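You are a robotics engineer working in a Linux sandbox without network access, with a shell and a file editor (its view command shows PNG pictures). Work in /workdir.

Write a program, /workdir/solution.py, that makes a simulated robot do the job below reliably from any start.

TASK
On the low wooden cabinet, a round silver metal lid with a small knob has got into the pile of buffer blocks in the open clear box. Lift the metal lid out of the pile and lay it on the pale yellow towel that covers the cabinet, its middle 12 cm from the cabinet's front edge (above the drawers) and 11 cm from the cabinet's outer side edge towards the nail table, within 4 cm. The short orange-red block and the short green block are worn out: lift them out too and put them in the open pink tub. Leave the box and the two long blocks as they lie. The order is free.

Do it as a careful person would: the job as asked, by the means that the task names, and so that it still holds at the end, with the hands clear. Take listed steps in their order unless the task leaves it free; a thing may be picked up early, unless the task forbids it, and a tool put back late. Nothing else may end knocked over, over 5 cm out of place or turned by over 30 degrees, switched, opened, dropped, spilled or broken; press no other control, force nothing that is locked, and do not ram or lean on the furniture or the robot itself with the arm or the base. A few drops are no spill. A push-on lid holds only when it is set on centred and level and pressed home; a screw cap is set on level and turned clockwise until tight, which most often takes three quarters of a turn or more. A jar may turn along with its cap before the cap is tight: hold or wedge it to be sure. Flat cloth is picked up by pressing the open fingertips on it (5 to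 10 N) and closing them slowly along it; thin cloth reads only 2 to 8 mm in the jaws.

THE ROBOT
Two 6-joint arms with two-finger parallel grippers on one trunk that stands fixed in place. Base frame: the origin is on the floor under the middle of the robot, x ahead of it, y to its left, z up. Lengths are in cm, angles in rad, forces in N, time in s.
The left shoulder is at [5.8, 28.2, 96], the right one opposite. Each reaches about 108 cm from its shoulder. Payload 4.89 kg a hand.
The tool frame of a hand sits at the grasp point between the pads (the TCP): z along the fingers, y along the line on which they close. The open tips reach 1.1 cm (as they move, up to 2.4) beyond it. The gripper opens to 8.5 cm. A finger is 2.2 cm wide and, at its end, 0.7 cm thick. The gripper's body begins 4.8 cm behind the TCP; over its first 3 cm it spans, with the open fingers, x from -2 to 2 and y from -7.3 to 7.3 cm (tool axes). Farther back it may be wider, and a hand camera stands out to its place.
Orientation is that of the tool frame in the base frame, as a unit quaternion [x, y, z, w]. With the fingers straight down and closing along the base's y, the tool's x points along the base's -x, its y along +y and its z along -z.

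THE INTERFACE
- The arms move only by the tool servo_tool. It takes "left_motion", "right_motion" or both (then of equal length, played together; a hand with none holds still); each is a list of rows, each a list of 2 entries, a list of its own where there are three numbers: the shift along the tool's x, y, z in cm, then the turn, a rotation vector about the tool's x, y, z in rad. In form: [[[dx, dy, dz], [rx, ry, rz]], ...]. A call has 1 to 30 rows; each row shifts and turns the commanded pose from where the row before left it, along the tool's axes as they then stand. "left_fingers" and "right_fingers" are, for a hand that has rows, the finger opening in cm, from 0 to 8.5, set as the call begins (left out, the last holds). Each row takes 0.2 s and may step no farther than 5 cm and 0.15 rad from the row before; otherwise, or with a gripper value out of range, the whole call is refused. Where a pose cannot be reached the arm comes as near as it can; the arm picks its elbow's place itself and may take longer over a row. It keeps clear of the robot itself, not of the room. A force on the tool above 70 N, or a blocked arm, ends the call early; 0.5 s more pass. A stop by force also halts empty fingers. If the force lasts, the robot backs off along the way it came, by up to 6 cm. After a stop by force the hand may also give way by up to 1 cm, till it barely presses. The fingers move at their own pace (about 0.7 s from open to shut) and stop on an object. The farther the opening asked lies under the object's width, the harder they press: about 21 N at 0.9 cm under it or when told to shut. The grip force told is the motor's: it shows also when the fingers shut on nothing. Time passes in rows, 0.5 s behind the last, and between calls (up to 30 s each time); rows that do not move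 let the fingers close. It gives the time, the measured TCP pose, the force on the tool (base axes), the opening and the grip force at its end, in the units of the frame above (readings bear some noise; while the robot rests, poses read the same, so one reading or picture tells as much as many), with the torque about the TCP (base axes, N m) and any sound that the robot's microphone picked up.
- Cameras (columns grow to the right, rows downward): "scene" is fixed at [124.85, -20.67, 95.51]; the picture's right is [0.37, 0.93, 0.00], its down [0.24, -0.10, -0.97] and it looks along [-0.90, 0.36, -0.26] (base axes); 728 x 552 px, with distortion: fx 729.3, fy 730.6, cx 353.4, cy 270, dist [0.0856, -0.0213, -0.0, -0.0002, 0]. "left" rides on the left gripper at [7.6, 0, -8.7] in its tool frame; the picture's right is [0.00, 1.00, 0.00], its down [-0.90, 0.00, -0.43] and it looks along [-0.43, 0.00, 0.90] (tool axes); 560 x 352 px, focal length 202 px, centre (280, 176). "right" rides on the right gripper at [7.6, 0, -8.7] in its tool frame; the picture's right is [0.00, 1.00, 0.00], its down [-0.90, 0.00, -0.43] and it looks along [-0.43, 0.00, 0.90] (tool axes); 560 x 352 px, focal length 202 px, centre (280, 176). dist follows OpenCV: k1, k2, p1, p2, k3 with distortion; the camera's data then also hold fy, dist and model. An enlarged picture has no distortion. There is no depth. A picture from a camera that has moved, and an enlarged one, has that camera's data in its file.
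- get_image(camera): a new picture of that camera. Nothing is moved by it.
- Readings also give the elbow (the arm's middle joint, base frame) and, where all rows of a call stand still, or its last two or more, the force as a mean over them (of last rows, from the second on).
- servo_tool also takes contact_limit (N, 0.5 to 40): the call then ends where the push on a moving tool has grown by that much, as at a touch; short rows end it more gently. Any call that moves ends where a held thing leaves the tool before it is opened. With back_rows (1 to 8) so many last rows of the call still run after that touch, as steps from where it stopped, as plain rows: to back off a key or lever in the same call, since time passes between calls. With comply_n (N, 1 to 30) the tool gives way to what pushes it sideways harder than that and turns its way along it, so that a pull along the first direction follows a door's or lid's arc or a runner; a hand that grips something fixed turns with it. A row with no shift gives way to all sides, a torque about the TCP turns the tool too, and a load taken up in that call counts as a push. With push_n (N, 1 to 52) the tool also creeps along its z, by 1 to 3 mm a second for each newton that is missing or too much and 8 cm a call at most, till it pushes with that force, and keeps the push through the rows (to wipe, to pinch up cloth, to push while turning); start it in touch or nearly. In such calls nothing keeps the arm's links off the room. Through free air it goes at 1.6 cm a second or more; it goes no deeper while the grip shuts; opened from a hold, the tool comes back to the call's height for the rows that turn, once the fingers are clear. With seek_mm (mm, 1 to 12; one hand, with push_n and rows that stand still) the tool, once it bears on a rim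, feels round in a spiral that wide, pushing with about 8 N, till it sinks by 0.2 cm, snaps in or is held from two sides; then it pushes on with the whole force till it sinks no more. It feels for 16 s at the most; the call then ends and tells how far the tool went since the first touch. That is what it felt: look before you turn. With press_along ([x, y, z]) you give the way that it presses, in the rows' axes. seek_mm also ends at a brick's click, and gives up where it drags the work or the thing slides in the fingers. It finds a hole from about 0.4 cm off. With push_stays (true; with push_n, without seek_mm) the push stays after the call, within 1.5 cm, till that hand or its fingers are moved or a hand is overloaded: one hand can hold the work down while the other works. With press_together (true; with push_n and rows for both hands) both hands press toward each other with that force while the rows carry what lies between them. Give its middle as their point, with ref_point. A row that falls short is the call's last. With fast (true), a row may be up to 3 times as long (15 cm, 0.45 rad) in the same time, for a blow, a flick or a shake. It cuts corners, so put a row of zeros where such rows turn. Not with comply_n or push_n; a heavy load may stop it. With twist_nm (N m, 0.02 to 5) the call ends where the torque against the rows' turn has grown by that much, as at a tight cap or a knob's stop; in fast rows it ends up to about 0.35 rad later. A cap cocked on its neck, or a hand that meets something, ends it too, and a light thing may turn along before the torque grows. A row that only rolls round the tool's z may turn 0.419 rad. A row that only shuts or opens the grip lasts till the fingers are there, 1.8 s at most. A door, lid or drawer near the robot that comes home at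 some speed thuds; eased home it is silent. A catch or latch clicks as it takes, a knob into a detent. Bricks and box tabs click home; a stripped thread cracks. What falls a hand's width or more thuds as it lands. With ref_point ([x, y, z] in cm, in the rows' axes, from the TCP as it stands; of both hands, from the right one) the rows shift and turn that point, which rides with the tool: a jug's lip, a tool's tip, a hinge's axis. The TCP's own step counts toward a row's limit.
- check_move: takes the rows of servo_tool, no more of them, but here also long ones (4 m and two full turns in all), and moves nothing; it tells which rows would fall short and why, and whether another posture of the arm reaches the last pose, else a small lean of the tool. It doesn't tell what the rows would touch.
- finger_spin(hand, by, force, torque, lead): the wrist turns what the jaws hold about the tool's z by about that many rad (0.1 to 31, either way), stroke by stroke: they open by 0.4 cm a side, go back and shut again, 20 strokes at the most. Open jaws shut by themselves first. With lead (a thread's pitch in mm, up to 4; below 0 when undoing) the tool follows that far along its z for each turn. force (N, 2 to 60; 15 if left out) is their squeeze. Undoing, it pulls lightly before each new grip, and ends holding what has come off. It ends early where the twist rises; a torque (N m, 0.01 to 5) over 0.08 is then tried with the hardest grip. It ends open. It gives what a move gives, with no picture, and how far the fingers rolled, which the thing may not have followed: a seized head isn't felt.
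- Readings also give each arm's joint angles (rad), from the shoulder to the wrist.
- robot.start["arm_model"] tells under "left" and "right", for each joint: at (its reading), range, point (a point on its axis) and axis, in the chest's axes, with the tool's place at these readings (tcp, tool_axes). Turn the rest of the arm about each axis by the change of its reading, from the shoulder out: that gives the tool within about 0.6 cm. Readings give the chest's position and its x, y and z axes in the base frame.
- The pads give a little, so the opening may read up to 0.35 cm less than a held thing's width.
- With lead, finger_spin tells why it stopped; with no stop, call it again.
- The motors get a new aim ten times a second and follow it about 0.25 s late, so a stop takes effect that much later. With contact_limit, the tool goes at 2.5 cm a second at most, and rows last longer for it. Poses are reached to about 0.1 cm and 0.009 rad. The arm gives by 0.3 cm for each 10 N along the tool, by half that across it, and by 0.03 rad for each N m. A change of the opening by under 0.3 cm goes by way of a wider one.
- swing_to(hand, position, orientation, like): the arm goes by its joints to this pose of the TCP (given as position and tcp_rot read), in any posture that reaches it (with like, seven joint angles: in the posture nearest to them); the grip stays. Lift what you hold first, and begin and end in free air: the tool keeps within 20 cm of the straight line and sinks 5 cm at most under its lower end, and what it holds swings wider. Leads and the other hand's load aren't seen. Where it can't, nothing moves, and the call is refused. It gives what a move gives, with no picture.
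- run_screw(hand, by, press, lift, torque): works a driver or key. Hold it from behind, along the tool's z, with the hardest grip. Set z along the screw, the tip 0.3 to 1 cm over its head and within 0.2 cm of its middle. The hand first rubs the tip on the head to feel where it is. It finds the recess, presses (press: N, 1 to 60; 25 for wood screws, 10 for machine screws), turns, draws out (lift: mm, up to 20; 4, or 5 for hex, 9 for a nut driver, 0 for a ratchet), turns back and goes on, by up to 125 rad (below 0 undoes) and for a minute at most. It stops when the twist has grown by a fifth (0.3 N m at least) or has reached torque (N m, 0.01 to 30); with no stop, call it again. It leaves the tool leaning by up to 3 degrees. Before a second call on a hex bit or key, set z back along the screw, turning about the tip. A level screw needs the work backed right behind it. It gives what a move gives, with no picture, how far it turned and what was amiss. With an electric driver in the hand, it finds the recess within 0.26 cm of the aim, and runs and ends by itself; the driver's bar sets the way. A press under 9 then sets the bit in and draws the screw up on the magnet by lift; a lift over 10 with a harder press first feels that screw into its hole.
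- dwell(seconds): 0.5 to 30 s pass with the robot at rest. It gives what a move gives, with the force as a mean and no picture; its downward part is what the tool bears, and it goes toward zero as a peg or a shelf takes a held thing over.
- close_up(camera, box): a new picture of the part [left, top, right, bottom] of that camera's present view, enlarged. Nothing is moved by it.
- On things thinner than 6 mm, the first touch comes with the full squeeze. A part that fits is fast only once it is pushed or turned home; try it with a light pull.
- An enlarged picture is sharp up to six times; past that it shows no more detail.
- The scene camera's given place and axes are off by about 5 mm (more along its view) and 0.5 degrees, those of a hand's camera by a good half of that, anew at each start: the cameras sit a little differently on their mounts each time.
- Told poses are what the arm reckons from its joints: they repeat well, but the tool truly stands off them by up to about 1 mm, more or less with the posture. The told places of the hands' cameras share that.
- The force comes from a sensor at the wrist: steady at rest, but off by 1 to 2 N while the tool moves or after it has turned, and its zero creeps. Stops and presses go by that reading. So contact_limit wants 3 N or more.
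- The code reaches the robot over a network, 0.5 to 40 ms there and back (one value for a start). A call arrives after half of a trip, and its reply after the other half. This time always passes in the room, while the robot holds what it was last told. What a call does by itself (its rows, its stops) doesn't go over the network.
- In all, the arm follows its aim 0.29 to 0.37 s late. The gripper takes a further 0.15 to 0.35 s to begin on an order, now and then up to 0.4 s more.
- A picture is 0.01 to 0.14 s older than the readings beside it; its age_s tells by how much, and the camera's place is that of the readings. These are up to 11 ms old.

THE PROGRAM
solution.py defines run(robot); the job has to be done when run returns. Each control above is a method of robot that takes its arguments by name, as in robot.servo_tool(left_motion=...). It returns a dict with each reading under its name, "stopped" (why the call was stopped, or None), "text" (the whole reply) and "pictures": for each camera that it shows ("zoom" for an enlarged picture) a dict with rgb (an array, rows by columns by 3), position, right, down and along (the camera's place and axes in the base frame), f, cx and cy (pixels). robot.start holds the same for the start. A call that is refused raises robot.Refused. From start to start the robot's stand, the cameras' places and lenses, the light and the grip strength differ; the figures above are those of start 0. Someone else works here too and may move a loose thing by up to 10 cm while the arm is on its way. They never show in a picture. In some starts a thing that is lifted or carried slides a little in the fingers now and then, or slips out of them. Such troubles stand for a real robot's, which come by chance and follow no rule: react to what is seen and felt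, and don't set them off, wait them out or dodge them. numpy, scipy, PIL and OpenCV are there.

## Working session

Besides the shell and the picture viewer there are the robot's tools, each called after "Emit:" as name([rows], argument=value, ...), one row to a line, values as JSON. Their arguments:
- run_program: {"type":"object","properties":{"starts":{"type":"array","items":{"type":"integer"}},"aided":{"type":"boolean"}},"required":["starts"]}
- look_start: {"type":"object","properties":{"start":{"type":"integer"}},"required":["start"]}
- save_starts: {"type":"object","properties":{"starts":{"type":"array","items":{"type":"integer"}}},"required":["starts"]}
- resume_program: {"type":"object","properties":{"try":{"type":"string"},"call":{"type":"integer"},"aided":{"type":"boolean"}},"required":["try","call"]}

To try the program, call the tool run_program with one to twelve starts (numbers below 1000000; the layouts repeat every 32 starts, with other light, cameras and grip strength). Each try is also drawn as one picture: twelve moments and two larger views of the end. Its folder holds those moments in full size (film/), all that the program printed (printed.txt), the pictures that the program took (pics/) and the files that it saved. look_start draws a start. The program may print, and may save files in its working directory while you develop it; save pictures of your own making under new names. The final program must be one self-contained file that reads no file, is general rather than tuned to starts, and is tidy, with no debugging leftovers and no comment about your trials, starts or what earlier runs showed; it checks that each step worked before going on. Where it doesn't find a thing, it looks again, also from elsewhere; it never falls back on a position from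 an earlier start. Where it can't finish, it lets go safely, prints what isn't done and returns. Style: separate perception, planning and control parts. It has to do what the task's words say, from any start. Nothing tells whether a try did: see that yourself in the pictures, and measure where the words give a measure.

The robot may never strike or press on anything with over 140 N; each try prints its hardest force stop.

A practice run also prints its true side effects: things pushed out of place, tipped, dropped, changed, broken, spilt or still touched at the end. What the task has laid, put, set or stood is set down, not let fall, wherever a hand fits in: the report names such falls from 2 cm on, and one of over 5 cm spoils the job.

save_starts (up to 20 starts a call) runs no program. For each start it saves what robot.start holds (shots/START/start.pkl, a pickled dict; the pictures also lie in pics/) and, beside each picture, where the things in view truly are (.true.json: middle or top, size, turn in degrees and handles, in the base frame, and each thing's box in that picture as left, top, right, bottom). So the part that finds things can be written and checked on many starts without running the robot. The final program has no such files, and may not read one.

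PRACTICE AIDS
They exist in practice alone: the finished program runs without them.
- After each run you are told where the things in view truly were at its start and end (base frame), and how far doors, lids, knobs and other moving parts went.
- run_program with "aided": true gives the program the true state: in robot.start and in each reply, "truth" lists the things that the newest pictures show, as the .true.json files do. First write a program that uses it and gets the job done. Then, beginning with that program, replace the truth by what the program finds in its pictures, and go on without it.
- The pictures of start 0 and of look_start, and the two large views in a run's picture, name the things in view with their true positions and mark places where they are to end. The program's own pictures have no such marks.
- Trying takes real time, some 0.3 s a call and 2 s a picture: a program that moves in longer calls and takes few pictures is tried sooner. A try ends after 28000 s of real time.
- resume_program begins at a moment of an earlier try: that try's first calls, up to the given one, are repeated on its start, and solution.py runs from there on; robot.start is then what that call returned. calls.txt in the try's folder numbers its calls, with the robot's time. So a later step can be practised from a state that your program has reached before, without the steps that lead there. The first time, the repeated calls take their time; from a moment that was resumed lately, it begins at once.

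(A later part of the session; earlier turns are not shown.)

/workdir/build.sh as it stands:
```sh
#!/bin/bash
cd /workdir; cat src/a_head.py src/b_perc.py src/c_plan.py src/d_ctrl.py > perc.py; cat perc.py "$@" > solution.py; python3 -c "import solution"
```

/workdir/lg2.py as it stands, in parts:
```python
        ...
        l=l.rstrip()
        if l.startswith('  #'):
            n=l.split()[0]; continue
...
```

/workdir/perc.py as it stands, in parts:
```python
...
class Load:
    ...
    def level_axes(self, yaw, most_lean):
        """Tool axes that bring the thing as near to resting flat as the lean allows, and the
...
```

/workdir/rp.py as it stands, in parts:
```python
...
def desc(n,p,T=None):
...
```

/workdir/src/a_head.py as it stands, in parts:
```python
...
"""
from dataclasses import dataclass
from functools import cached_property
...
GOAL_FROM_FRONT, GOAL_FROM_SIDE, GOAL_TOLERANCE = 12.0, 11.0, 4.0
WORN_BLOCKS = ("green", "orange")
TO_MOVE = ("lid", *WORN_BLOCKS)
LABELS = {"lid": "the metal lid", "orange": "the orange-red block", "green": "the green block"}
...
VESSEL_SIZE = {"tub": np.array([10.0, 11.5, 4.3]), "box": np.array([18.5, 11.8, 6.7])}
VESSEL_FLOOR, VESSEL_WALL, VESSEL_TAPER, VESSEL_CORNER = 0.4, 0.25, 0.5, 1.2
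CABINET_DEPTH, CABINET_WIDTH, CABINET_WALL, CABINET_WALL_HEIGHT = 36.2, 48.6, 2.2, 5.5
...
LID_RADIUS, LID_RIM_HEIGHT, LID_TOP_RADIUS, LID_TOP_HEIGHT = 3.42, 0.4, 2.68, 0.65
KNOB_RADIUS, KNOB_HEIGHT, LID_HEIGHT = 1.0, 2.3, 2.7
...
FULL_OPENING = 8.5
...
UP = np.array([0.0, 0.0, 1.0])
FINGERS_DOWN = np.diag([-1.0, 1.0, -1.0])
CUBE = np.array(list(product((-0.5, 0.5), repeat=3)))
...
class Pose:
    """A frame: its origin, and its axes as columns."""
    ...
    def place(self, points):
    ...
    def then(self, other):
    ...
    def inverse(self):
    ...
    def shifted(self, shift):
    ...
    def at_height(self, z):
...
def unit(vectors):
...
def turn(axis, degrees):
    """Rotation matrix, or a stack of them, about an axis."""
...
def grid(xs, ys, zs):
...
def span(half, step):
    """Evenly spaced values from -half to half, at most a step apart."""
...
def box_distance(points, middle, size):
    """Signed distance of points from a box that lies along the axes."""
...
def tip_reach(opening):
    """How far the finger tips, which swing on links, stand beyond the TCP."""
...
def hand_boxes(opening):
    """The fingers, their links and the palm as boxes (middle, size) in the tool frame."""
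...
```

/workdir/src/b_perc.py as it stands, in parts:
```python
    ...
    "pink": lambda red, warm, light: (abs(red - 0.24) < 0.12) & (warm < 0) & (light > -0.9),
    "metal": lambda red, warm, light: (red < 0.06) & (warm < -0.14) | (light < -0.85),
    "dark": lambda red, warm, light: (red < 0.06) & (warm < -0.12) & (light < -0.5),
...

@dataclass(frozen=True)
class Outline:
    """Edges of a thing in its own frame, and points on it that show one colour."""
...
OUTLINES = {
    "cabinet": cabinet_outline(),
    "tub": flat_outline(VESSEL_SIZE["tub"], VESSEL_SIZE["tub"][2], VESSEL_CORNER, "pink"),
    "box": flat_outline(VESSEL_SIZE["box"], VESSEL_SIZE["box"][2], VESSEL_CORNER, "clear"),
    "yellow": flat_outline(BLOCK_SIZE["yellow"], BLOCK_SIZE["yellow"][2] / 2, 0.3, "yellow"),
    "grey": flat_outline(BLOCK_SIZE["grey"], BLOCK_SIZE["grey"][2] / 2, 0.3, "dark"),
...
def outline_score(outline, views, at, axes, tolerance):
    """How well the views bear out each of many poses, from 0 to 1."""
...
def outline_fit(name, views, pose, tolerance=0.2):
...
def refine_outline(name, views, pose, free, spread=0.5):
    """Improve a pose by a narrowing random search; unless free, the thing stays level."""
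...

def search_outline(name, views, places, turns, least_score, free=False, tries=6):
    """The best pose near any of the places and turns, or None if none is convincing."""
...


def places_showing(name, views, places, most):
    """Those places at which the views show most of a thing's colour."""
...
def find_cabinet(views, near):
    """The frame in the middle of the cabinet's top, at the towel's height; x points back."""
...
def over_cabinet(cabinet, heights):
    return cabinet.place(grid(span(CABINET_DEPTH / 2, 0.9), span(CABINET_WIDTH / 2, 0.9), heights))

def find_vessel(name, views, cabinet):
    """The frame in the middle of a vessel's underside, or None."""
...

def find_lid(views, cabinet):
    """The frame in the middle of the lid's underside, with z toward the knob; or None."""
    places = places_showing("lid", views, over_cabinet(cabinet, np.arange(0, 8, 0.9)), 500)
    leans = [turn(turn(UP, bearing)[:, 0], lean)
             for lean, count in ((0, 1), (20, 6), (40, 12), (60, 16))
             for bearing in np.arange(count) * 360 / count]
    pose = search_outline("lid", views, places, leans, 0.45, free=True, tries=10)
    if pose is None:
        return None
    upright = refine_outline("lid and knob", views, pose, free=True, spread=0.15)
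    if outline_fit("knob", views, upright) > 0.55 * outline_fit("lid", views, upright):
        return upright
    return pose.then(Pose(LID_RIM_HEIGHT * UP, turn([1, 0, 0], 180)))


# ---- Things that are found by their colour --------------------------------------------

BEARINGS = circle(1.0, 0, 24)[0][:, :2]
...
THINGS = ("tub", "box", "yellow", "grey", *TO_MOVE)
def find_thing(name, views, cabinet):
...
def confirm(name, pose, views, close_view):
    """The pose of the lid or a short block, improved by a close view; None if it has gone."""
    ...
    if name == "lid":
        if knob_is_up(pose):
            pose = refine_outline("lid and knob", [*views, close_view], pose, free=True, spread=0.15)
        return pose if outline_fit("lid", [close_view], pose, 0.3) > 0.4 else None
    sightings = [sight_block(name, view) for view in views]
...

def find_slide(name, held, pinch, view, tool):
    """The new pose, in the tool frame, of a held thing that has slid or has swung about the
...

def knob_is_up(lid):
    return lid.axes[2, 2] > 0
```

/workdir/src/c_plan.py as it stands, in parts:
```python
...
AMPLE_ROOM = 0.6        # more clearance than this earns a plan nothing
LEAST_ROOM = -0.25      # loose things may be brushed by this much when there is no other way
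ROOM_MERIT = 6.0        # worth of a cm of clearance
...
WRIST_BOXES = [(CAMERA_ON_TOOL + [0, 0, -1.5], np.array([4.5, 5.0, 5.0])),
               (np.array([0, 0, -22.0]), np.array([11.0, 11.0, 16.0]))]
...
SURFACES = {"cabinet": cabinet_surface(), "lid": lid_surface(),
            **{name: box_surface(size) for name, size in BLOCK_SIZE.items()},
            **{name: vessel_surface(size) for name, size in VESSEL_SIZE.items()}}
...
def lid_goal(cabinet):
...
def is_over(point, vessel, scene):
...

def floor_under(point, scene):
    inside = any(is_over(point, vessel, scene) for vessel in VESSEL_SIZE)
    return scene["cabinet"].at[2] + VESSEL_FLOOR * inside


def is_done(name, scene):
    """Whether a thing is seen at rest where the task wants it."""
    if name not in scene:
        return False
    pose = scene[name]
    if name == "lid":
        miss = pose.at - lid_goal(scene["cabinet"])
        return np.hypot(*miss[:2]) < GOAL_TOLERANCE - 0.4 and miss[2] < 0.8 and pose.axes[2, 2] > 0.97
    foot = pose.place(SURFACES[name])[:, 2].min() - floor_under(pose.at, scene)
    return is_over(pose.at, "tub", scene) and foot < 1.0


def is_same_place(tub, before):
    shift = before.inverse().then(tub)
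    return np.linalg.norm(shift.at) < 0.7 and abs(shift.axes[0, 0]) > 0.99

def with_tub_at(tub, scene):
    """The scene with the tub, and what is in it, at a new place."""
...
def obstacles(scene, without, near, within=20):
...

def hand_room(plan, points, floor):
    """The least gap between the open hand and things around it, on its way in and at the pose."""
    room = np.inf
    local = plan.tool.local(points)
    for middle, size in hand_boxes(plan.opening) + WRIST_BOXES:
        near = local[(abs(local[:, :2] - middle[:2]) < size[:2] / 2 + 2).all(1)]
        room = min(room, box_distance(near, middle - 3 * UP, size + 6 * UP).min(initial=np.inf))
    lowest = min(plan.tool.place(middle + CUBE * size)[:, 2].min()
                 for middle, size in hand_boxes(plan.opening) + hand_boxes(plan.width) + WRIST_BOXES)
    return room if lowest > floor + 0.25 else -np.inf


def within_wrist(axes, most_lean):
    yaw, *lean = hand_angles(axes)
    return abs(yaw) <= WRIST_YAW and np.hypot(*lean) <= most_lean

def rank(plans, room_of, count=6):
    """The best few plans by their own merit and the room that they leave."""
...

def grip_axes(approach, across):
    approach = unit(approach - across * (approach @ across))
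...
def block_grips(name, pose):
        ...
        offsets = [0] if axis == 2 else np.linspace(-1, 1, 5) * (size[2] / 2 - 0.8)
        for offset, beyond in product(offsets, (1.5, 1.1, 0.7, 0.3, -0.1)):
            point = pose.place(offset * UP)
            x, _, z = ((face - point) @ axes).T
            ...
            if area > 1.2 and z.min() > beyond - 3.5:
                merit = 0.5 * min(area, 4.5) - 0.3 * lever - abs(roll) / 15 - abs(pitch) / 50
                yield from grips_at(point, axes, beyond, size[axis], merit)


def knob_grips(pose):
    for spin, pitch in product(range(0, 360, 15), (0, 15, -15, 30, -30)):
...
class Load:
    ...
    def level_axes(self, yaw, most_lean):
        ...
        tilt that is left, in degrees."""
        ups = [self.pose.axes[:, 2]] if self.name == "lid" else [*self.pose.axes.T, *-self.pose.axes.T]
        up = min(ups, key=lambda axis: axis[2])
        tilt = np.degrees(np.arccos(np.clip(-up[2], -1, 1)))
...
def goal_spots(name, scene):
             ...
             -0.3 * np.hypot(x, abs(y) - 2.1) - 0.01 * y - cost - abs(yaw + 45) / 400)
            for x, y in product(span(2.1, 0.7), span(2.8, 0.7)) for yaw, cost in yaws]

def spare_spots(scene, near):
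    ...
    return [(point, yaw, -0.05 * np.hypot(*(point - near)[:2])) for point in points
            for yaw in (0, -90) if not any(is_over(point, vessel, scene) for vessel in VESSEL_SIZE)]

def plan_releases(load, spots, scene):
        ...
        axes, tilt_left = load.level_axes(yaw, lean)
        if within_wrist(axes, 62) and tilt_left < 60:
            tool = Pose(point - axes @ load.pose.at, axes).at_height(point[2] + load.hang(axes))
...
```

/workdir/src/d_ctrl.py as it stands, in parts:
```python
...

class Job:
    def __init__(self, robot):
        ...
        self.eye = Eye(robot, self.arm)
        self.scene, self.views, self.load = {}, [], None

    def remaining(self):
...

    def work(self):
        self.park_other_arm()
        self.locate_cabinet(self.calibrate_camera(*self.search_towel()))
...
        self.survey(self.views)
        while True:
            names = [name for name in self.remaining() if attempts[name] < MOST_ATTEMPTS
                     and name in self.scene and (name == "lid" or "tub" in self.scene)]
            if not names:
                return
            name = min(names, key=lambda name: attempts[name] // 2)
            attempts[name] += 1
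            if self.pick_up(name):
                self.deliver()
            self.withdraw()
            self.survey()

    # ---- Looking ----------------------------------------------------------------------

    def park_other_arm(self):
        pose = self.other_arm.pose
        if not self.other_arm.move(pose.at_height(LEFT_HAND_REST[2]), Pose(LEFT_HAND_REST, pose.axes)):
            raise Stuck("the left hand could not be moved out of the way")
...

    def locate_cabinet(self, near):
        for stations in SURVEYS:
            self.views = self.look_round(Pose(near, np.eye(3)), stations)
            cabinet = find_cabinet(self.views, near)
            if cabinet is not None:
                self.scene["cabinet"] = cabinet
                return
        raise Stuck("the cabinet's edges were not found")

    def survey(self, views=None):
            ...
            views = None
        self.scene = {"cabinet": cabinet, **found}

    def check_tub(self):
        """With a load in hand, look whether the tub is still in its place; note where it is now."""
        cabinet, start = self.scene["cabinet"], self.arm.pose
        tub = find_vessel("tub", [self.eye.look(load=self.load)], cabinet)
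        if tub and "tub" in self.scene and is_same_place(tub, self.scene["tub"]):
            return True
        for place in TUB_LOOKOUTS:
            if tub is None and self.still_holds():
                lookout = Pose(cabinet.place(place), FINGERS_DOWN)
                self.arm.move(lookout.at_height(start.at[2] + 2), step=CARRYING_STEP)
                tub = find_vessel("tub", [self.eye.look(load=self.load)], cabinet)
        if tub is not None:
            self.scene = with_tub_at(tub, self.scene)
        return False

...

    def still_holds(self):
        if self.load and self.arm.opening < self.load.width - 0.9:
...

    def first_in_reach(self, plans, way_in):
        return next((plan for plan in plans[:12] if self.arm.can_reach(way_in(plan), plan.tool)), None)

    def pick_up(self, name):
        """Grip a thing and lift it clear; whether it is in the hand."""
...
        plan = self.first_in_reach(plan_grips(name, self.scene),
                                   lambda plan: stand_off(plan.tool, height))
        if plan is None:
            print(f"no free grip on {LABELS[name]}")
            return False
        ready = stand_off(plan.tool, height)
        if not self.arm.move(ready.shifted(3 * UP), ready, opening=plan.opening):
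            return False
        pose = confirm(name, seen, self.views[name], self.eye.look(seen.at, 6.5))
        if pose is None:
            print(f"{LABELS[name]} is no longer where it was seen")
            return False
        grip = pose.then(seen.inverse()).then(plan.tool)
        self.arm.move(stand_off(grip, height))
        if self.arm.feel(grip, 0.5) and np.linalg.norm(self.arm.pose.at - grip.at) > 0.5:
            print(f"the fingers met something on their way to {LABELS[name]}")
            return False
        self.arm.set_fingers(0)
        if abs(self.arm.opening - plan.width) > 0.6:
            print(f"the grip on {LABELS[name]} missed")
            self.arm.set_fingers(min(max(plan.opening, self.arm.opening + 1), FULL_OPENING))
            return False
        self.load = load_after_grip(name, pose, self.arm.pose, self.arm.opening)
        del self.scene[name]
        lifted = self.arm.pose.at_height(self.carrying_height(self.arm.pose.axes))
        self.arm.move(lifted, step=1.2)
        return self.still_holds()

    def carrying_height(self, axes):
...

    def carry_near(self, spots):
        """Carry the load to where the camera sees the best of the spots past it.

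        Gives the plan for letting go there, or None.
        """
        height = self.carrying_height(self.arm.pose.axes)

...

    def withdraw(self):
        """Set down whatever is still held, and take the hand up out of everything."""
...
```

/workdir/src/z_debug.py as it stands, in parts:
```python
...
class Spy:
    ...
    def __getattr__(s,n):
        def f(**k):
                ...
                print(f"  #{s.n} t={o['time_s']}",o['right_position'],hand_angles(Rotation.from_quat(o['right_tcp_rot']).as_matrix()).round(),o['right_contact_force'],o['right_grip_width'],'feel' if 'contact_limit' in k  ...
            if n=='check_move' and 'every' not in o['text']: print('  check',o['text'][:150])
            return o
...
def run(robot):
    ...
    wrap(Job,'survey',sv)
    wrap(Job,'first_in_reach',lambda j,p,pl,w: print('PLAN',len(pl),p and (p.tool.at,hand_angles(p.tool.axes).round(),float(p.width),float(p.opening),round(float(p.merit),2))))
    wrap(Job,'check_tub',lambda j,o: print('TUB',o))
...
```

View /workdir/v/a.png

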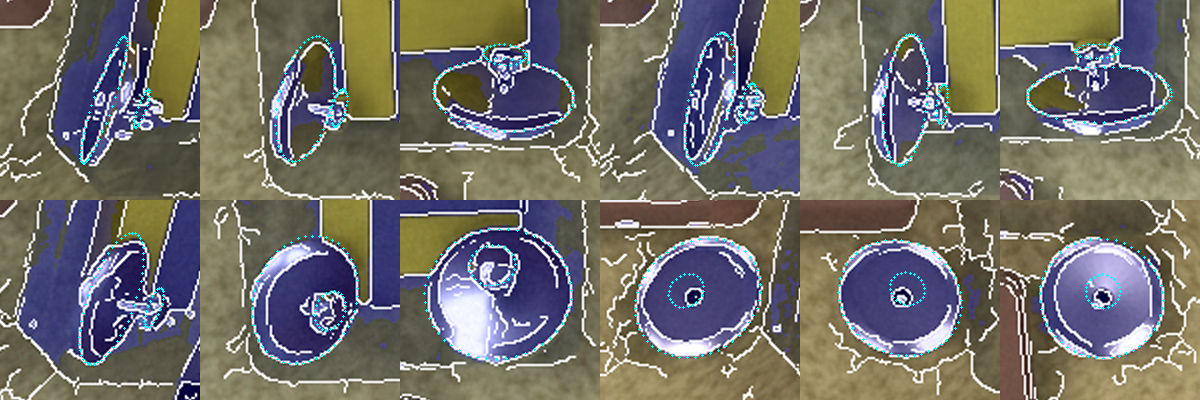

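```bash
cd /workdir && python3 - <<'EOF'
s=open('src/b_perc.py').read()
s=s.replace('''(red < 0.06) & (warm < -0.14) | (light < -0.85),''','''(red < 0.06) & (warm < -0.14) | (abs(red) < 0.2) & (light < -0.9),''')
old=s[s.index('def search_outline'):s.index('def places_showing')]
new='''def search_outline(name, views, places, turns, least_score, floor=None, tries=6):
    """The best pose near any of the places and turns, or None if none is convincing.

    Given a floor, the thing may lean and rise over it; otherwise it stays level.
    """
    outline, free = OUTLINES[name], floor is not None
    scores = np.zeros((len(turns), len(places)))
    for row, axes in zip(scores, turns):
        possible = places[:, 2] + (outline.points @ axes[2]).min() > (floor if free else -np.inf)
        row[possible] = outline_score(outline, views, places[possible], axes[None], 0.5)
    poses = []
    for where in np.argsort(-scores.max(0))[:tries]:
        rough = Pose(places[where], turns[scores[:, where].argmax()])
        poses.append(refine_outline(name, views, rough, free))
    best = max(poses, key=lambda pose: outline_fit(name, views, pose), default=None)
    return best if best and outline_fit(name, views, best) >= least_score else None


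'''
s=s.replace(old,new)
old=s[s.index('def find_lid'):s.index('# ---- Things that are found by their colour')]
new='''def find_lid(views, cabinet):
    """The frame in the middle of the lid's underside, with z toward the knob; or None."""
    places = places_showing("lid", views, over_cabinet(cabinet, np.arange(0, 8, 0.9)), 1500)
    leans = [turn(turn(UP, bearing)[:, 0], lean)
             for lean, count in ((0, 1), (20, 6), (40, 12), (60, 16), (78, 18))
             for bearing in np.arange(count) * 360 / count]
    rim = search_outline("lid", views, places, leans, 0.55, floor=cabinet.at[2] - 0.4, tries=16)
    if rim is None:
        return None
    flipped = rim.then(Pose(2 * LID_RIM_HEIGHT * UP, turn([1, 0, 0], 180)))
    up, down = sorted((rim, flipped), key=lambda pose: -pose.axes[2, 2])
    up = refine_outline("lid and knob", views, up, free=True, spread=0.15)
    doubt = max(outline_fit("knob", views, down), 0.45 * outline_fit("lid", views, up))
    return up if outline_fit("knob", views, up) > doubt else down


'''
s=s.replace(old,new)
s=s.replace('''    return cabinet.place(grid(span(CABINET_DEPTH / 2, 0.9), span(CABINET_WIDTH / 2, 0.9), heights))''','''    xs, ys = (span(side / 2 - CABINET_WALL, 0.9) for side in (CABINET_DEPTH, CABINET_WIDTH))
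    return cabinet.place(grid(xs, ys, heights))''')
open('src/b_perc.py','w').write(s)

s=open('src/c_plan.py').read()
old=s[s.index('def is_done'):s.index('def is_same_place')]
new='''def is_done(name, scene):
    """Whether a thing is seen at rest where the task wants it."""
    if name not in scene:
        return False
    pose = scene[name]
    foot = pose.place(SURFACES[name])[:, 2].min() - floor_under(pose.at, scene)
    if name in WORN_BLOCKS:
        return is_over(pose.at, "tub", scene) and foot < 1.0
    miss = np.hypot(*(pose.at - lid_goal(scene["cabinet"]))[:2])
    lies = pose.axes[2, 2] > 0.97 or pose.axes[2, 2] < -0.6
    return miss < GOAL_TOLERANCE - 0.5 and foot < 0.8 and lies and not in_vessel(pose.at, scene)


'''
s=s.replace(old,new)
old=s[s.index('def is_same_place'):s.index('def with_tub_at')]
s=s.replace(old,'')
s=s.replace('''def floor_under(point, scene):
    inside = any(is_over(point, vessel, scene) for vessel in VESSEL_SIZE)
    return scene["cabinet"].at[2] + VESSEL_FLOOR * inside
''','''def in_vessel(point, scene):
    return any(is_over(point, vessel, scene) for vessel in VESSEL_SIZE)


def floor_under(point, scene):
    return scene["cabinet"].at[2] + VESSEL_FLOOR * in_vessel(point, scene)
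''').replace('if not any(is_over(point, vessel, scene) for vessel in VESSEL_SIZE)]','if not in_vessel(point, scene)]')
old=s[s.index('def hand_room'):s.index('def within_wrist')]
new='''def hand_room(plan, points, floor):
    """The least gap between other things and the open hand, with all that lies between its
    fingers, at the pose and on the way to it."""
    room, local = np.inf, plan.tool.local(points)
    between = ((tip_reach(plan.width) - 2) * UP, np.array([2.2, plan.opening + 1.5, 4.0]))
    boxes = hand_boxes(plan.opening) + WRIST_BOXES + [between]
    for middle, size in boxes:
        near = local[(abs(local[:, :2] - middle[:2]) < size[:2] / 2 + 2).all(1)]
        room = min(room, box_distance(near, middle - 3 * UP, size + 6 * UP).min(initial=np.inf))
    lowest = min(plan.tool.place(middle + CUBE * size)[:, 2].min() for middle, size in boxes)
    return room if lowest > floor + 0.25 else -np.inf


'''
s=s.replace(old,new)
s=s.replace('''        for offset, beyond in product(offsets, (1.5, 1.1, 0.7, 0.3, -0.1)):
            point = pose.place(offset * UP)''','''        for offset, aside, beyond in product(offsets, (0, 0.6, -0.6), (1.5, 1.1, 0.7, 0.3, -0.1)):
            point = pose.place(offset * UP) + aside * axes[:, 0]''')
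old=s[s.index('def knob_grips'):s.index('@dataclass(frozen=True)\nclass Load')]
new='''def lid_grips(pose):
    """Grips on the knob and, as a second choice, across the rim."""
    normal = pose.axes[:, 2]
    level = unit(np.cross(normal, UP)) if abs(normal[2]) < 0.99 else pose.axes[:, 0]
    for spin, pitch in product(range(0, 360, 15), range(-75, 76, 15)):
        across = turn(normal, spin) @ level
        merit = -2 * abs(across[2]) - abs(pitch) / 15
        axes = grip_axes(-normal, across) @ turn([0, 1, 0], pitch)
        if within_wrist(axes, 50):
            slant = np.radians(abs(pitch))
            beyond = (KNOB_HEIGHT - LID_TOP_HEIGHT - 0.35 - 1.1 * np.sin(slant)) / np.cos(slant)
            yield from grips_at(pose.place(KNOB_HEIGHT * UP), axes, beyond, 2 * KNOB_RADIUS, merit)
        axes = grip_axes(normal, across) @ turn([0, 1, 0], pitch)
        if within_wrist(axes, 50):
            yield from grips_at(pose.at, axes, 0.9, 2 * LID_RADIUS, merit - 5)


def plan_grips(name, scene):
    """Ways to grip a thing, best first."""
    pose = scene[name]
    plans = lid_grips(pose) if name == "lid" else block_grips(name, pose)
    points, floor = obstacles(scene, name, pose.at), floor_under(pose.at, scene)
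    return rank(plans, lambda plan: hand_room(plan, points, floor))


'''
s=s.replace(old,new)
s=s.replace('''        ups = [self.pose.axes[:, 2]] if self.name == "lid" else [*self.pose.axes.T, *-self.pose.axes.T]
        up = min(ups, key=lambda axis: axis[2])''','''        faces = self.pose.axes.T[2:] if self.name == "lid" else self.pose.axes.T
        up = min([*faces, *-faces], key=lambda axis: axis[2])''')
s=s.replace('tilt_left < 60','tilt_left < 32').replace('product(span(2.1, 0.7), span(2.8, 0.7))','product(span(2.8, 0.7), span(3.5, 0.7))')
old=s[s.index('def rank'):s.index('def grip_axes')]
new='''def rank(plans, room_of):
    """Yield the plans that have room, best first by their own merit and that room."""
    waiting = []
    for index, plan in enumerate(sorted(plans, key=lambda plan: -plan.merit)):
        while waiting and -waiting[0][0] >= plan.merit + ROOM_MERIT * AMPLE_ROOM:
            yield heapq.heappop(waiting)[2]
        room = room_of(plan)
        if room > LEAST_ROOM:
            heapq.heappush(waiting, (-plan.merit - ROOM_MERIT * min(room, AMPLE_ROOM), index, plan))
    yield from (plan for _, _, plan in sorted(waiting))


'''
s=s.replace(old,new)
open('src/c_plan.py','w').write(s)
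s=open('src/a_head.py').read()
s=s.replace('from dataclasses','import heapq\nfrom dataclasses')
open('src/a_head.py','w').write(s)

s=open('src/b_perc.py').read()
s=s.replace('''def find_slide(''','''def tub_is_at(before, found, view):
    """Whether a view shows the tub where it was, as well as where it is found in that view."""
    still = refine_outline("tub", [view], before, free=False, spread=0.12)
    return outline_fit("tub", [view], still) > outline_fit("tub", [view], found) - 0.07


def find_slide(''')
open('src/b_perc.py','w').write(s)

s=open('src/d_ctrl.py').read()
s=s.replace('''        tub = find_vessel("tub", [self.eye.look(load=self.load)], cabinet)
        if tub and "tub" in self.scene and is_same_place(tub, self.scene["tub"]):''','''        view = self.eye.look(load=self.load)
        tub = find_vessel("tub", [view], cabinet)
        if "tub" not in self.scene or (tub and tub_is_at(self.scene["tub"], tub, view)):''')
s=s.replace('''        return next((plan for plan in plans[:12] if self.arm.can_reach(way_in(plan), plan.tool)), None)
''','''        """The first plan that the arm can reach by its way in, or None."""
        beyond_reach = []
        for plan in plans:
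            if any(abs(plan.tool.axes - axes).max() < 0.2 for axes in beyond_reach):
                continue
            if self.arm.can_reach(way_in(plan), plan.tool):
                return plan
            beyond_reach.append(plan.tool.axes)
        return None
''')
s=s.replace('''        self.scene, self.views, self.load = {}, [], None
''','''        self.scene, self.views, self.load, self.fallen = {}, {}, None, set()
''')
old=s[s.index('    def work(self)'):s.index('    # ---- Looking')]
new='''    def work(self):
        self.park_other_arm()
        self.survey(self.locate_cabinet(self.calibrate_camera(*self.search_towel())))
        attempts = dict.fromkeys(TO_MOVE, 0)
        while True:
            # What has merely fallen into its place is taken up and set down properly.
            names = [name for name in TO_MOVE if name in self.remaining() or name in self.fallen]
            names = [name for name in names if attempts[name] < MOST_ATTEMPTS
                     and name in self.scene and (name == "lid" or "tub" in self.scene)]
            if not names:
                return
            name = min(names, key=lambda name: attempts[name] // 2)
            attempts[name] += 1
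            try:
                self.pick_up(name)
                self.deliver()
            except Setback as setback:
                print(f"{LABELS[name]}: {setback}")
            self.withdraw()
            self.survey()

'''
s=s.replace(old,new)
s=s.replace('''    def locate_cabinet(self, near):
        for stations in SURVEYS:
            self.views = self.look_round(Pose(near, np.eye(3)), stations)
            cabinet = find_cabinet(self.views, near)
            if cabinet is not None:
                self.scene["cabinet"] = cabinet
                return
''','''    def locate_cabinet(self, near):
        """Find the cabinet's top by its edges; gives the views that showed it."""
        for stations in SURVEYS:
            views = self.look_round(Pose(near, np.eye(3)), stations)
            cabinet = find_cabinet(views, near)
            if cabinet is not None:
                self.scene["cabinet"] = cabinet
                return views
''')
s=s.replace('''        self.scene = {"cabinet": cabinet, **found}
''','''        self.scene = {"cabinet": cabinet, **found}
        if "box" not in found and self.remaining():
            raise Stuck("the clear box was not found")
''')
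s=s.replace('''class Job:''','''class Setback(Exception):
    """A step did not work; it may after a new look."""


class Job:''')
old=s[s.index('    def still_holds'):s.index('    def first_in_reach')]
new='''    def check_hold(self):
        if self.arm.opening < self.load.width - 0.9:
            self.fallen.add(self.load.name)
            self.load = None
            raise Setback("it slipped out of the fingers")

    def carry(self, pose, step=CARRYING_STEP):
        arrived = self.arm.move(pose, step=step)
        self.check_hold()
        if not arrived:
            raise Setback("the hand was held up on its way")

'''
s=s.replace(old,new)
s=s.replace('''            if tub is None and self.still_holds():
                lookout = Pose(cabinet.place(place), FINGERS_DOWN)
                self.arm.move(lookout.at_height(start.at[2] + 2), step=CARRYING_STEP)
''','''            if tub is None:
                self.carry(Pose(cabinet.place(place), FINGERS_DOWN).at_height(start.at[2] + 2))
''').replace('''        if tub is not None:
            self.scene = with_tub_at(tub, self.scene)
        return False''','''        if tub is None:
            raise Setback("the pink tub is no longer to be seen")
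        self.scene = with_tub_at(tub, self.scene)
        return False''')
old=s[s.index('    def pick_up'):s.index('    def withdraw')]
new='''    def pick_up(self, name):
        """Grip a thing and lift it clear."""
        seen, height = self.scene[name], clear_height(self.scene)
        plan = self.first_in_reach(plan_grips(name, self.scene),
                                   lambda plan: stand_off(plan.tool, height))
        if plan is None:
            raise Setback("there is no free grip on it")
        ready = stand_off(plan.tool, height)
        if not self.arm.move(ready.shifted(3 * UP), ready, opening=plan.opening):
            raise Setback("the hand was held up on its way")
        pose = confirm(name, seen, self.views[name], self.eye.look(seen.at, 6.5))
        if pose is None:
            raise Setback("it is no longer where it was seen")
        grip = pose.then(seen.inverse()).then(plan.tool)
        self.arm.move(stand_off(grip, height))
        if self.arm.feel(grip, 0.5) and np.linalg.norm(self.arm.pose.at - grip.at) > 0.5:
            raise Setback("the fingers met something on their way to it")
        self.arm.set_fingers(0)
        if not -0.6 < self.arm.opening - plan.width < 0.3:
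            self.arm.set_fingers(min(max(plan.opening, self.arm.opening + 1), FULL_OPENING))
            raise Setback("the fingers did not close on it alone")
        self.load = load_after_grip(name, pose, self.arm.pose, self.arm.opening)
        del self.scene[name]
        self.carry(self.arm.pose.at_height(self.carrying_height(self.arm.pose.axes)), step=1.2)

    def carrying_height(self, axes):
        return clear_height(self.scene) + max(self.load.hang(axes), 3.0)

    def carry_near(self, spots):
        """Carry the load to where the camera sees the best of the spots past it.

        Gives the plan for letting go there.
        """
        height = self.carrying_height(self.arm.pose.axes)
        if self.arm.pose.at[2] < height - 0.5:
            self.carry(self.arm.pose.at_height(height))

        def near(plan):
            above = plan.tool.at_height(max(height, self.carrying_height(plan.tool.axes)))
            return above.shifted(-5 * above.axes[:, 0] * [1, 1, 0])

        plan = self.first_in_reach(plan_releases(self.load, spots, self.scene), near)
        if plan is None:
            raise Setback("there is no free place for it")
        self.carry(near(plan))
        return plan

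    def deliver(self):
        """Carry the load to where it belongs and set it down."""
        for _ in range(MOST_ATTEMPTS):
            plan = self.carry_near(goal_spots(self.load.name, self.scene))
            if self.check_tub() and self.set_down(plan):
                return
        raise Setback("it could not be brought to rest at its place")

    def has_slid(self):
        """Look whether the load has moved in the fingers, and note how it sits now."""
        load = self.load
        pose = find_slide(load.name, load.pose, load.pinch, self.eye.look_at_load(load),
                          self.arm.pose)
        if pose is not None:
            print(f"{LABELS[load.name]}: it has slid in the fingers")
            self.load = Load(load.name, pose, load.width)
        return pose is not None

    def set_down(self, plan):
        """Lower the load till it rests and let go; False if it has slid and needs a new plan."""
        self.carry(plan.tool.at_height(self.arm.pose.at[2]))
        met = self.arm.feel(plan.tool.shifted(3.0 * UP), 0.5)
        self.check_hold()
        if self.has_slid():
            return False
        # The towel lies loose, so nothing is pushed down on it.
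        press = 0.7 if is_over(plan.tool.at, "tub", self.scene) else -0.1
        met = (met or self.arm.feel(plan.tool.shifted(0.9 * UP), 0.4)
               or self.arm.feel(plan.tool.shifted(-press * UP), 0.15))
        self.check_hold()
        if met and self.arm.pose.at[2] > plan.tool.at[2] + 1.6:
            raise Setback("it met something on its way down")
        self.let_go(plan.opening)
        return True

    def let_go(self, opening):
        self.arm.set_fingers(opening)
        self.fallen.discard(self.load.name)
        self.load = None

    def put_aside(self):
        """Set any load down on a free part of the towel, or failing that where it is."""
        for _ in range(3):
            if self.load:
                with suppress(Setback):
                    self.set_down(self.carry_near(spare_spots(self.scene, self.arm.pose.at)))
        if self.load:
            rest = self.scene["cabinet"].at[2] + self.load.hang(self.arm.pose.axes)
            self.arm.feel(self.arm.pose.at_height(rest), 0.3)
            self.let_go(min(self.arm.opening + 1.3, FULL_OPENING))

'''
s=s.replace(old,new)
open('src/d_ctrl.py','w').write(s)
s=open('src/a_head.py').read()
s=s.replace('from dataclasses','from contextlib import suppress\nfrom dataclasses')
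open('src/a_head.py','w').write(s)
s=open('src/z_debug.py').read()
s=s.replace("print('PLAN',len(pl),","print('PLAN',1 if p else 0,").replace("print('  check',o['text'][:150])","print('  #check',o['text'][:150])")
open('src/z_debug.py','w').write(s)
EOF
./build.sh src/z_debug.py; cat > t9.py <<'EOF'
from rp import *
from multiprocessing import Pool
def one(a):
    s,ks=a; R=load(f'runs/010_start{s}'); o=[]
    for k in ks:
        vs=[R['views'][i] for i in R['surveys'][k]]; T=R['shots'][R['surveys'][k][-1]]['truth']; t0=time.process_time(); f=find_lid(vs,R['cab'])
        n=len(places_showing("lid", vs, over_cabinet(R['cab'], np.arange(0, 8, 0.9)), 15000))
        o.append(f"{s} {k} {n} {desc('lid',f,T)} "+' '.join(f"{outline_fit(n,vs,f):.2f}" for n in ('lid','knob') if f)+f" {time.process_time()-t0:.1f}s")
    return '\n'.join(o)
with Pool(2) as P:
    for o in P.imap(one,((2,(1,2,3,6,7)),(59,(1,2,3,4,8)),(5,(0,1,)),(0,(1,)),(1,(1,2)),(3,(1,)))): print(o)
R=load('runs/010_start5'); vs=[R['views'][i] for i in R['surveys'][6]]; T=R['shots'][R['surveys'][6][-1]]['truth']
print([desc(n,find_thing(n,vs,R['cab']),T) for n in THINGS])
EOF
OMP_NUM_THREADS=1 python3 t9.py; grep -A9 -m1 '#128' runs/010_start5/log.txt | cut -c1-130 | tail -7;  grep -B7 -m1 'PLAN 0' runs/010_start5/log.txt | cut -c1-130
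```

```text
2 1 848 lid [ 0.18 -0.13 -0.4 ] t63/66 0.68 0.55 2.2s
2 2 892 lid [ 0.17 -0.04 -0.01] t62/66 0.62 0.45 2.8s
2 3 896 lid [-2.38  8.75 -0.35] t105/66 0.70 0.05 3.1s
2 6 786 lid [-4.94  8.81 -0.64] t105/66 0.68 0.03 2.3s
2 7 913 lid [-4.94  8.88 -0.84] t105/66 0.70 0.03 3.1s
59 1 1245 lid [-0.01 -0.21 -0.2 ] t68/71 0.74 0.57 2.9s
59 2 904 lid [-0.02 -0.21 -0.32] t69/71 0.76 0.59 2.6s
59 3 1005 lid [-0.02 -0.29 -0.26] t68/71 0.74 0.59 2.3s
59 4 1070 lid [ 0.   -0.22 -0.34] t68/71 0.72 0.60 2.4s
59 8 929 lid [ 0.01 -0.22 -0.33] t68/71 0.74 0.59 2.3s
5 0 1147 lid [0.02 0.15 0.26] t37/37 0.87 0.67 3.1s
5 1 1392 lid [-0.04  0.15  0.24] t37/35 0.75 0.57 3.1s
0 1 1119 lid [-0.01 -0.05  0.21] t176/180 0.84 0.17 2.5s
1 1 986 lid [ 0.02 -0.17  0.06] t3/0 0.85 0.61 2.3s
1 2 963 lid [ 0.02 -0.09 -0.08] t2/0 0.89 0.68 2.3s
3 1 1195 lid [ 0.1   0.03 -0.05] t0/0 0.80 0.72 2.8s
['tub [-0.04  0.18  0.11] t0/0', 'box [-0.05  0.19  0.11] t0/0', 'yellow [-0.01  0.22  0.06] t0/0', 'grey [-0.01  0.11  0.06] t0/0', 'lid [ 0.02  0.16 -0.08] t3/0', 'green [0.01 0.17 0.01] t90/90', 'orange [ 0.    0.16 -0.05] t0/0']
  #131 t=216.2 [65.97, 9.87, 71.24] [-80.  -0.  -0.] [0.6, 0.5, 0.3] 4.07 
CONFIRM orange [65.97  9.75 62.94] t0 err [-0.03  0.15  0.24] t0
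  #133 t=217.5 [65.95, 9.7, 71.26] [-80.   0.  -0.] [-0.2, 0.5, 0.4] 4.07 
  #134 t=220.3 [65.95, 9.74, 66.18] [-80.   0.   0.] [-0.2, -0.6, 0.2] 4.07 feel
  #135 t=222.0 [65.95, 9.75, 66.19] [-79.   0.  -0.] [0.1, -1.3, 0.6] 2.39 
  #136 t=224.4 [65.94, 9.72, 73.73] [-79.   0.   0.] [-0.2, -1.0, -0.8] 2.39 
PLAN 0 None
PLAN 55 (array([65.96,  9.77, 66.11]), array([-80.,   0.,   0.]), 2.4, 4.1, 1.25)
  #131 t=216.2 [65.97, 9.87, 71.24] [-80.  -0.  -0.] [0.6, 0.5, 0.3] 4.07 
CONFIRM orange [65.97  9.75 62.94] t0 err [-0.03  0.15  0.24] t0
  #133 t=217.5 [65.95, 9.7, 71.26] [-80.   0.  -0.] [-0.2, 0.5, 0.4] 4.07 
  #134 t=220.3 [65.95, 9.74, 66.18] [-80.   0.   0.] [-0.2, -0.6, 0.2] 4.07 feel
  #135 t=222.0 [65.95, 9.75, 66.19] [-79.   0.  -0.] [0.1, -1.3, 0.6] 2.39 
  #136 t=224.4 [65.94, 9.72, 73.73] [-79.   0.   0.] [-0.2, -1.0, -0.8] 2.39 
PLAN 0 None
```

```bash
cd /workdir && python3 - <<'EOF'
s=open('src/b_perc.py').read()
old=s[s.index('def search_outline'):s.index('def places_showing')]
new='''def likely_poses(name, views, places, turns, count, floor=None):
    """Refined poses near the most promising of the places, each tried with all turns.

    Given a floor, the thing may lean and rise over it; otherwise it stays level.
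    """
    outline, free = OUTLINES[name], floor is not None
    scores = np.zeros((len(turns), len(places)))
    for row, axes in zip(scores, turns):
        possible = places[:, 2] + (outline.points @ axes[2]).min() > (floor if free else -np.inf)
        row[possible] = outline_score(outline, views, places[possible], axes[None], 0.5)
    return [refine_outline(name, views, Pose(places[best], turns[scores[:, best].argmax()]), free)
            for best in np.argsort(-scores.max(0))[:count]]


def search_outline(name, views, places, turns, least_score):
    """The best level pose near any of the places and turns, or None if none is convincing."""
    best = max(likely_poses(name, views, places, turns, 6),
               key=lambda pose: outline_fit(name, views, pose), default=None)
    return best if best and outline_fit(name, views, best) >= least_score else None


'''
s=s.replace(old,new)
old=s[s.index('    rim = search_outline("lid"'):s.index('# ---- Things that are found by their colour')]
new='''    best, best_score = None, 0.68
    for rim in likely_poses("lid", views, places, leans, 20, floor=cabinet.at[2] - 0.4):
        flipped = rim.then(Pose(2 * LID_RIM_HEIGHT * UP, turn([1, 0, 0], 180)))
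        up, down = sorted((rim, flipped), key=lambda pose: -pose.axes[2, 2])
        rim_fit = outline_fit("lid", views, rim)
        knob_up, knob_down = (outline_fit("knob", views, pose) for pose in (up, down))
        score = rim_fit + 0.3 * max(knob_up, knob_down)
        if score > best_score:
            best, best_score = up if knob_up > max(knob_down, 0.45 * rim_fit) else down, score
    return best and refine_lid(views, best)


def refine_lid(views, pose):
    shown = "lid and knob" if pose.axes[2, 2] > 0 else "lid"
    return refine_outline(shown, views, pose, free=True, spread=0.15)


'''
s=s.replace(old,new)
s=s.replace('''        if knob_is_up(pose):
            pose = refine_outline("lid and knob", [*views, close_view], pose, free=True, spread=0.15)
''','''        pose = refine_lid([*views, close_view], pose)
''')
s=s[:s.index('def knob_is_up')]
open('src/b_perc.py','w').write(s)
EOF
./build.sh src/z_debug.py; OMP_NUM_THREADS=1 python3 t9.py | head -5; cat > t10.py <<'EOF'
from rp import *
R=load('runs/010_start5'); vs=[R['views'][i] for i in R['surveys'][5]]
sc={'cabinet':R['cab'],**{n:find_thing(n,vs,R['cab']) for n in THINGS}}
t0=time.time(); g=next(plan_grips('orange',sc)); print(time.time()-t0)
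L=load_after_grip('orange',sc.pop('orange'),g.tool,2.4); print(L, L.level_axes(0,0)[1],sc['tub'],sc['green'])
t0=time.time(); P=list(plan_releases(L,goal_spots('orange',sc),sc)); print(len(P),time.time()-t0,P[:1])
EOF
python3 t10.py
```

```text
2 1 848 lid [ 0.15 -0.1  -0.4 ] t64/66 0.68 0.54 2.4s
2 2 892 lid [ 0.17 -0.04 -0.01] t62/66 0.62 0.45 3.0s
2 3 896 lid [ 0.16 -0.15 -0.39] t63/66 0.69 0.56 2.4s
2 6 786 lid [ 0.16 -0.15 -0.43] t64/66 0.61 0.56 2.4s
2 7 913 lid [ 0.21 -0.17 -0.35] t64/66 0.67 0.64 2.6s
1.059234380722046
Load(name='orange', pose=Pose(at=array([0.  , 0.  , 3.22]), axes=array([[-0.,  1.,  0.],
       [ 1., -0.,  0.],
       [ 0.,  0., -1.]])), width=2.4) 0.0 Pose(at=array([66.21, -2.98, 60.11]), axes=array([[ 1., -0.,  0.],
       [ 0.,  1.,  0.],
       [ 0.,  0.,  1.]])) Pose(at=array([66.01, -2.85, 61.41]), axes=array([[-0.  , -1.  , -0.01],
       [ 0.  , -0.01,  1.  ],
       [-1.  ,  0.  ,  0.  ]]))
18 0.5242068767547607 [Plan(tool=Pose(at=array([63.41, -5.08, 66.03]), axes=array([[-1., -0.,  0.],
       [-0.,  1.,  0.],
       [ 0.,  0., -1.]])), width=2.4, opening=3.7, merit=np.float64(-1.3316403513804373))]
```

```bash
cd /workdir && python3 - <<'EOF'
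s=open('src/c_plan.py').read()
s=s.replace('''                merit = 0.5 * min(area, 4.5) - 0.3 * lever - abs(roll) / 15 - abs(pitch) / 50
''','''                merit = 0.5 * min(area, 4.5) - 0.3 * lever - abs(roll) / 15 - abs(pitch) / 50
                merit -= 0.25 * size[axis]
''')
open('src/c_plan.py','w').write(s)
EOF
sed -i "s/if l.startswith('  #'):/if l.startswith('  #check'): print('X',end=''); continue\n        if l.startswith('  #'):/" lg2.py; ./build.sh src/z_debug.py src/z_drop.py
```

```text
(no output)
```

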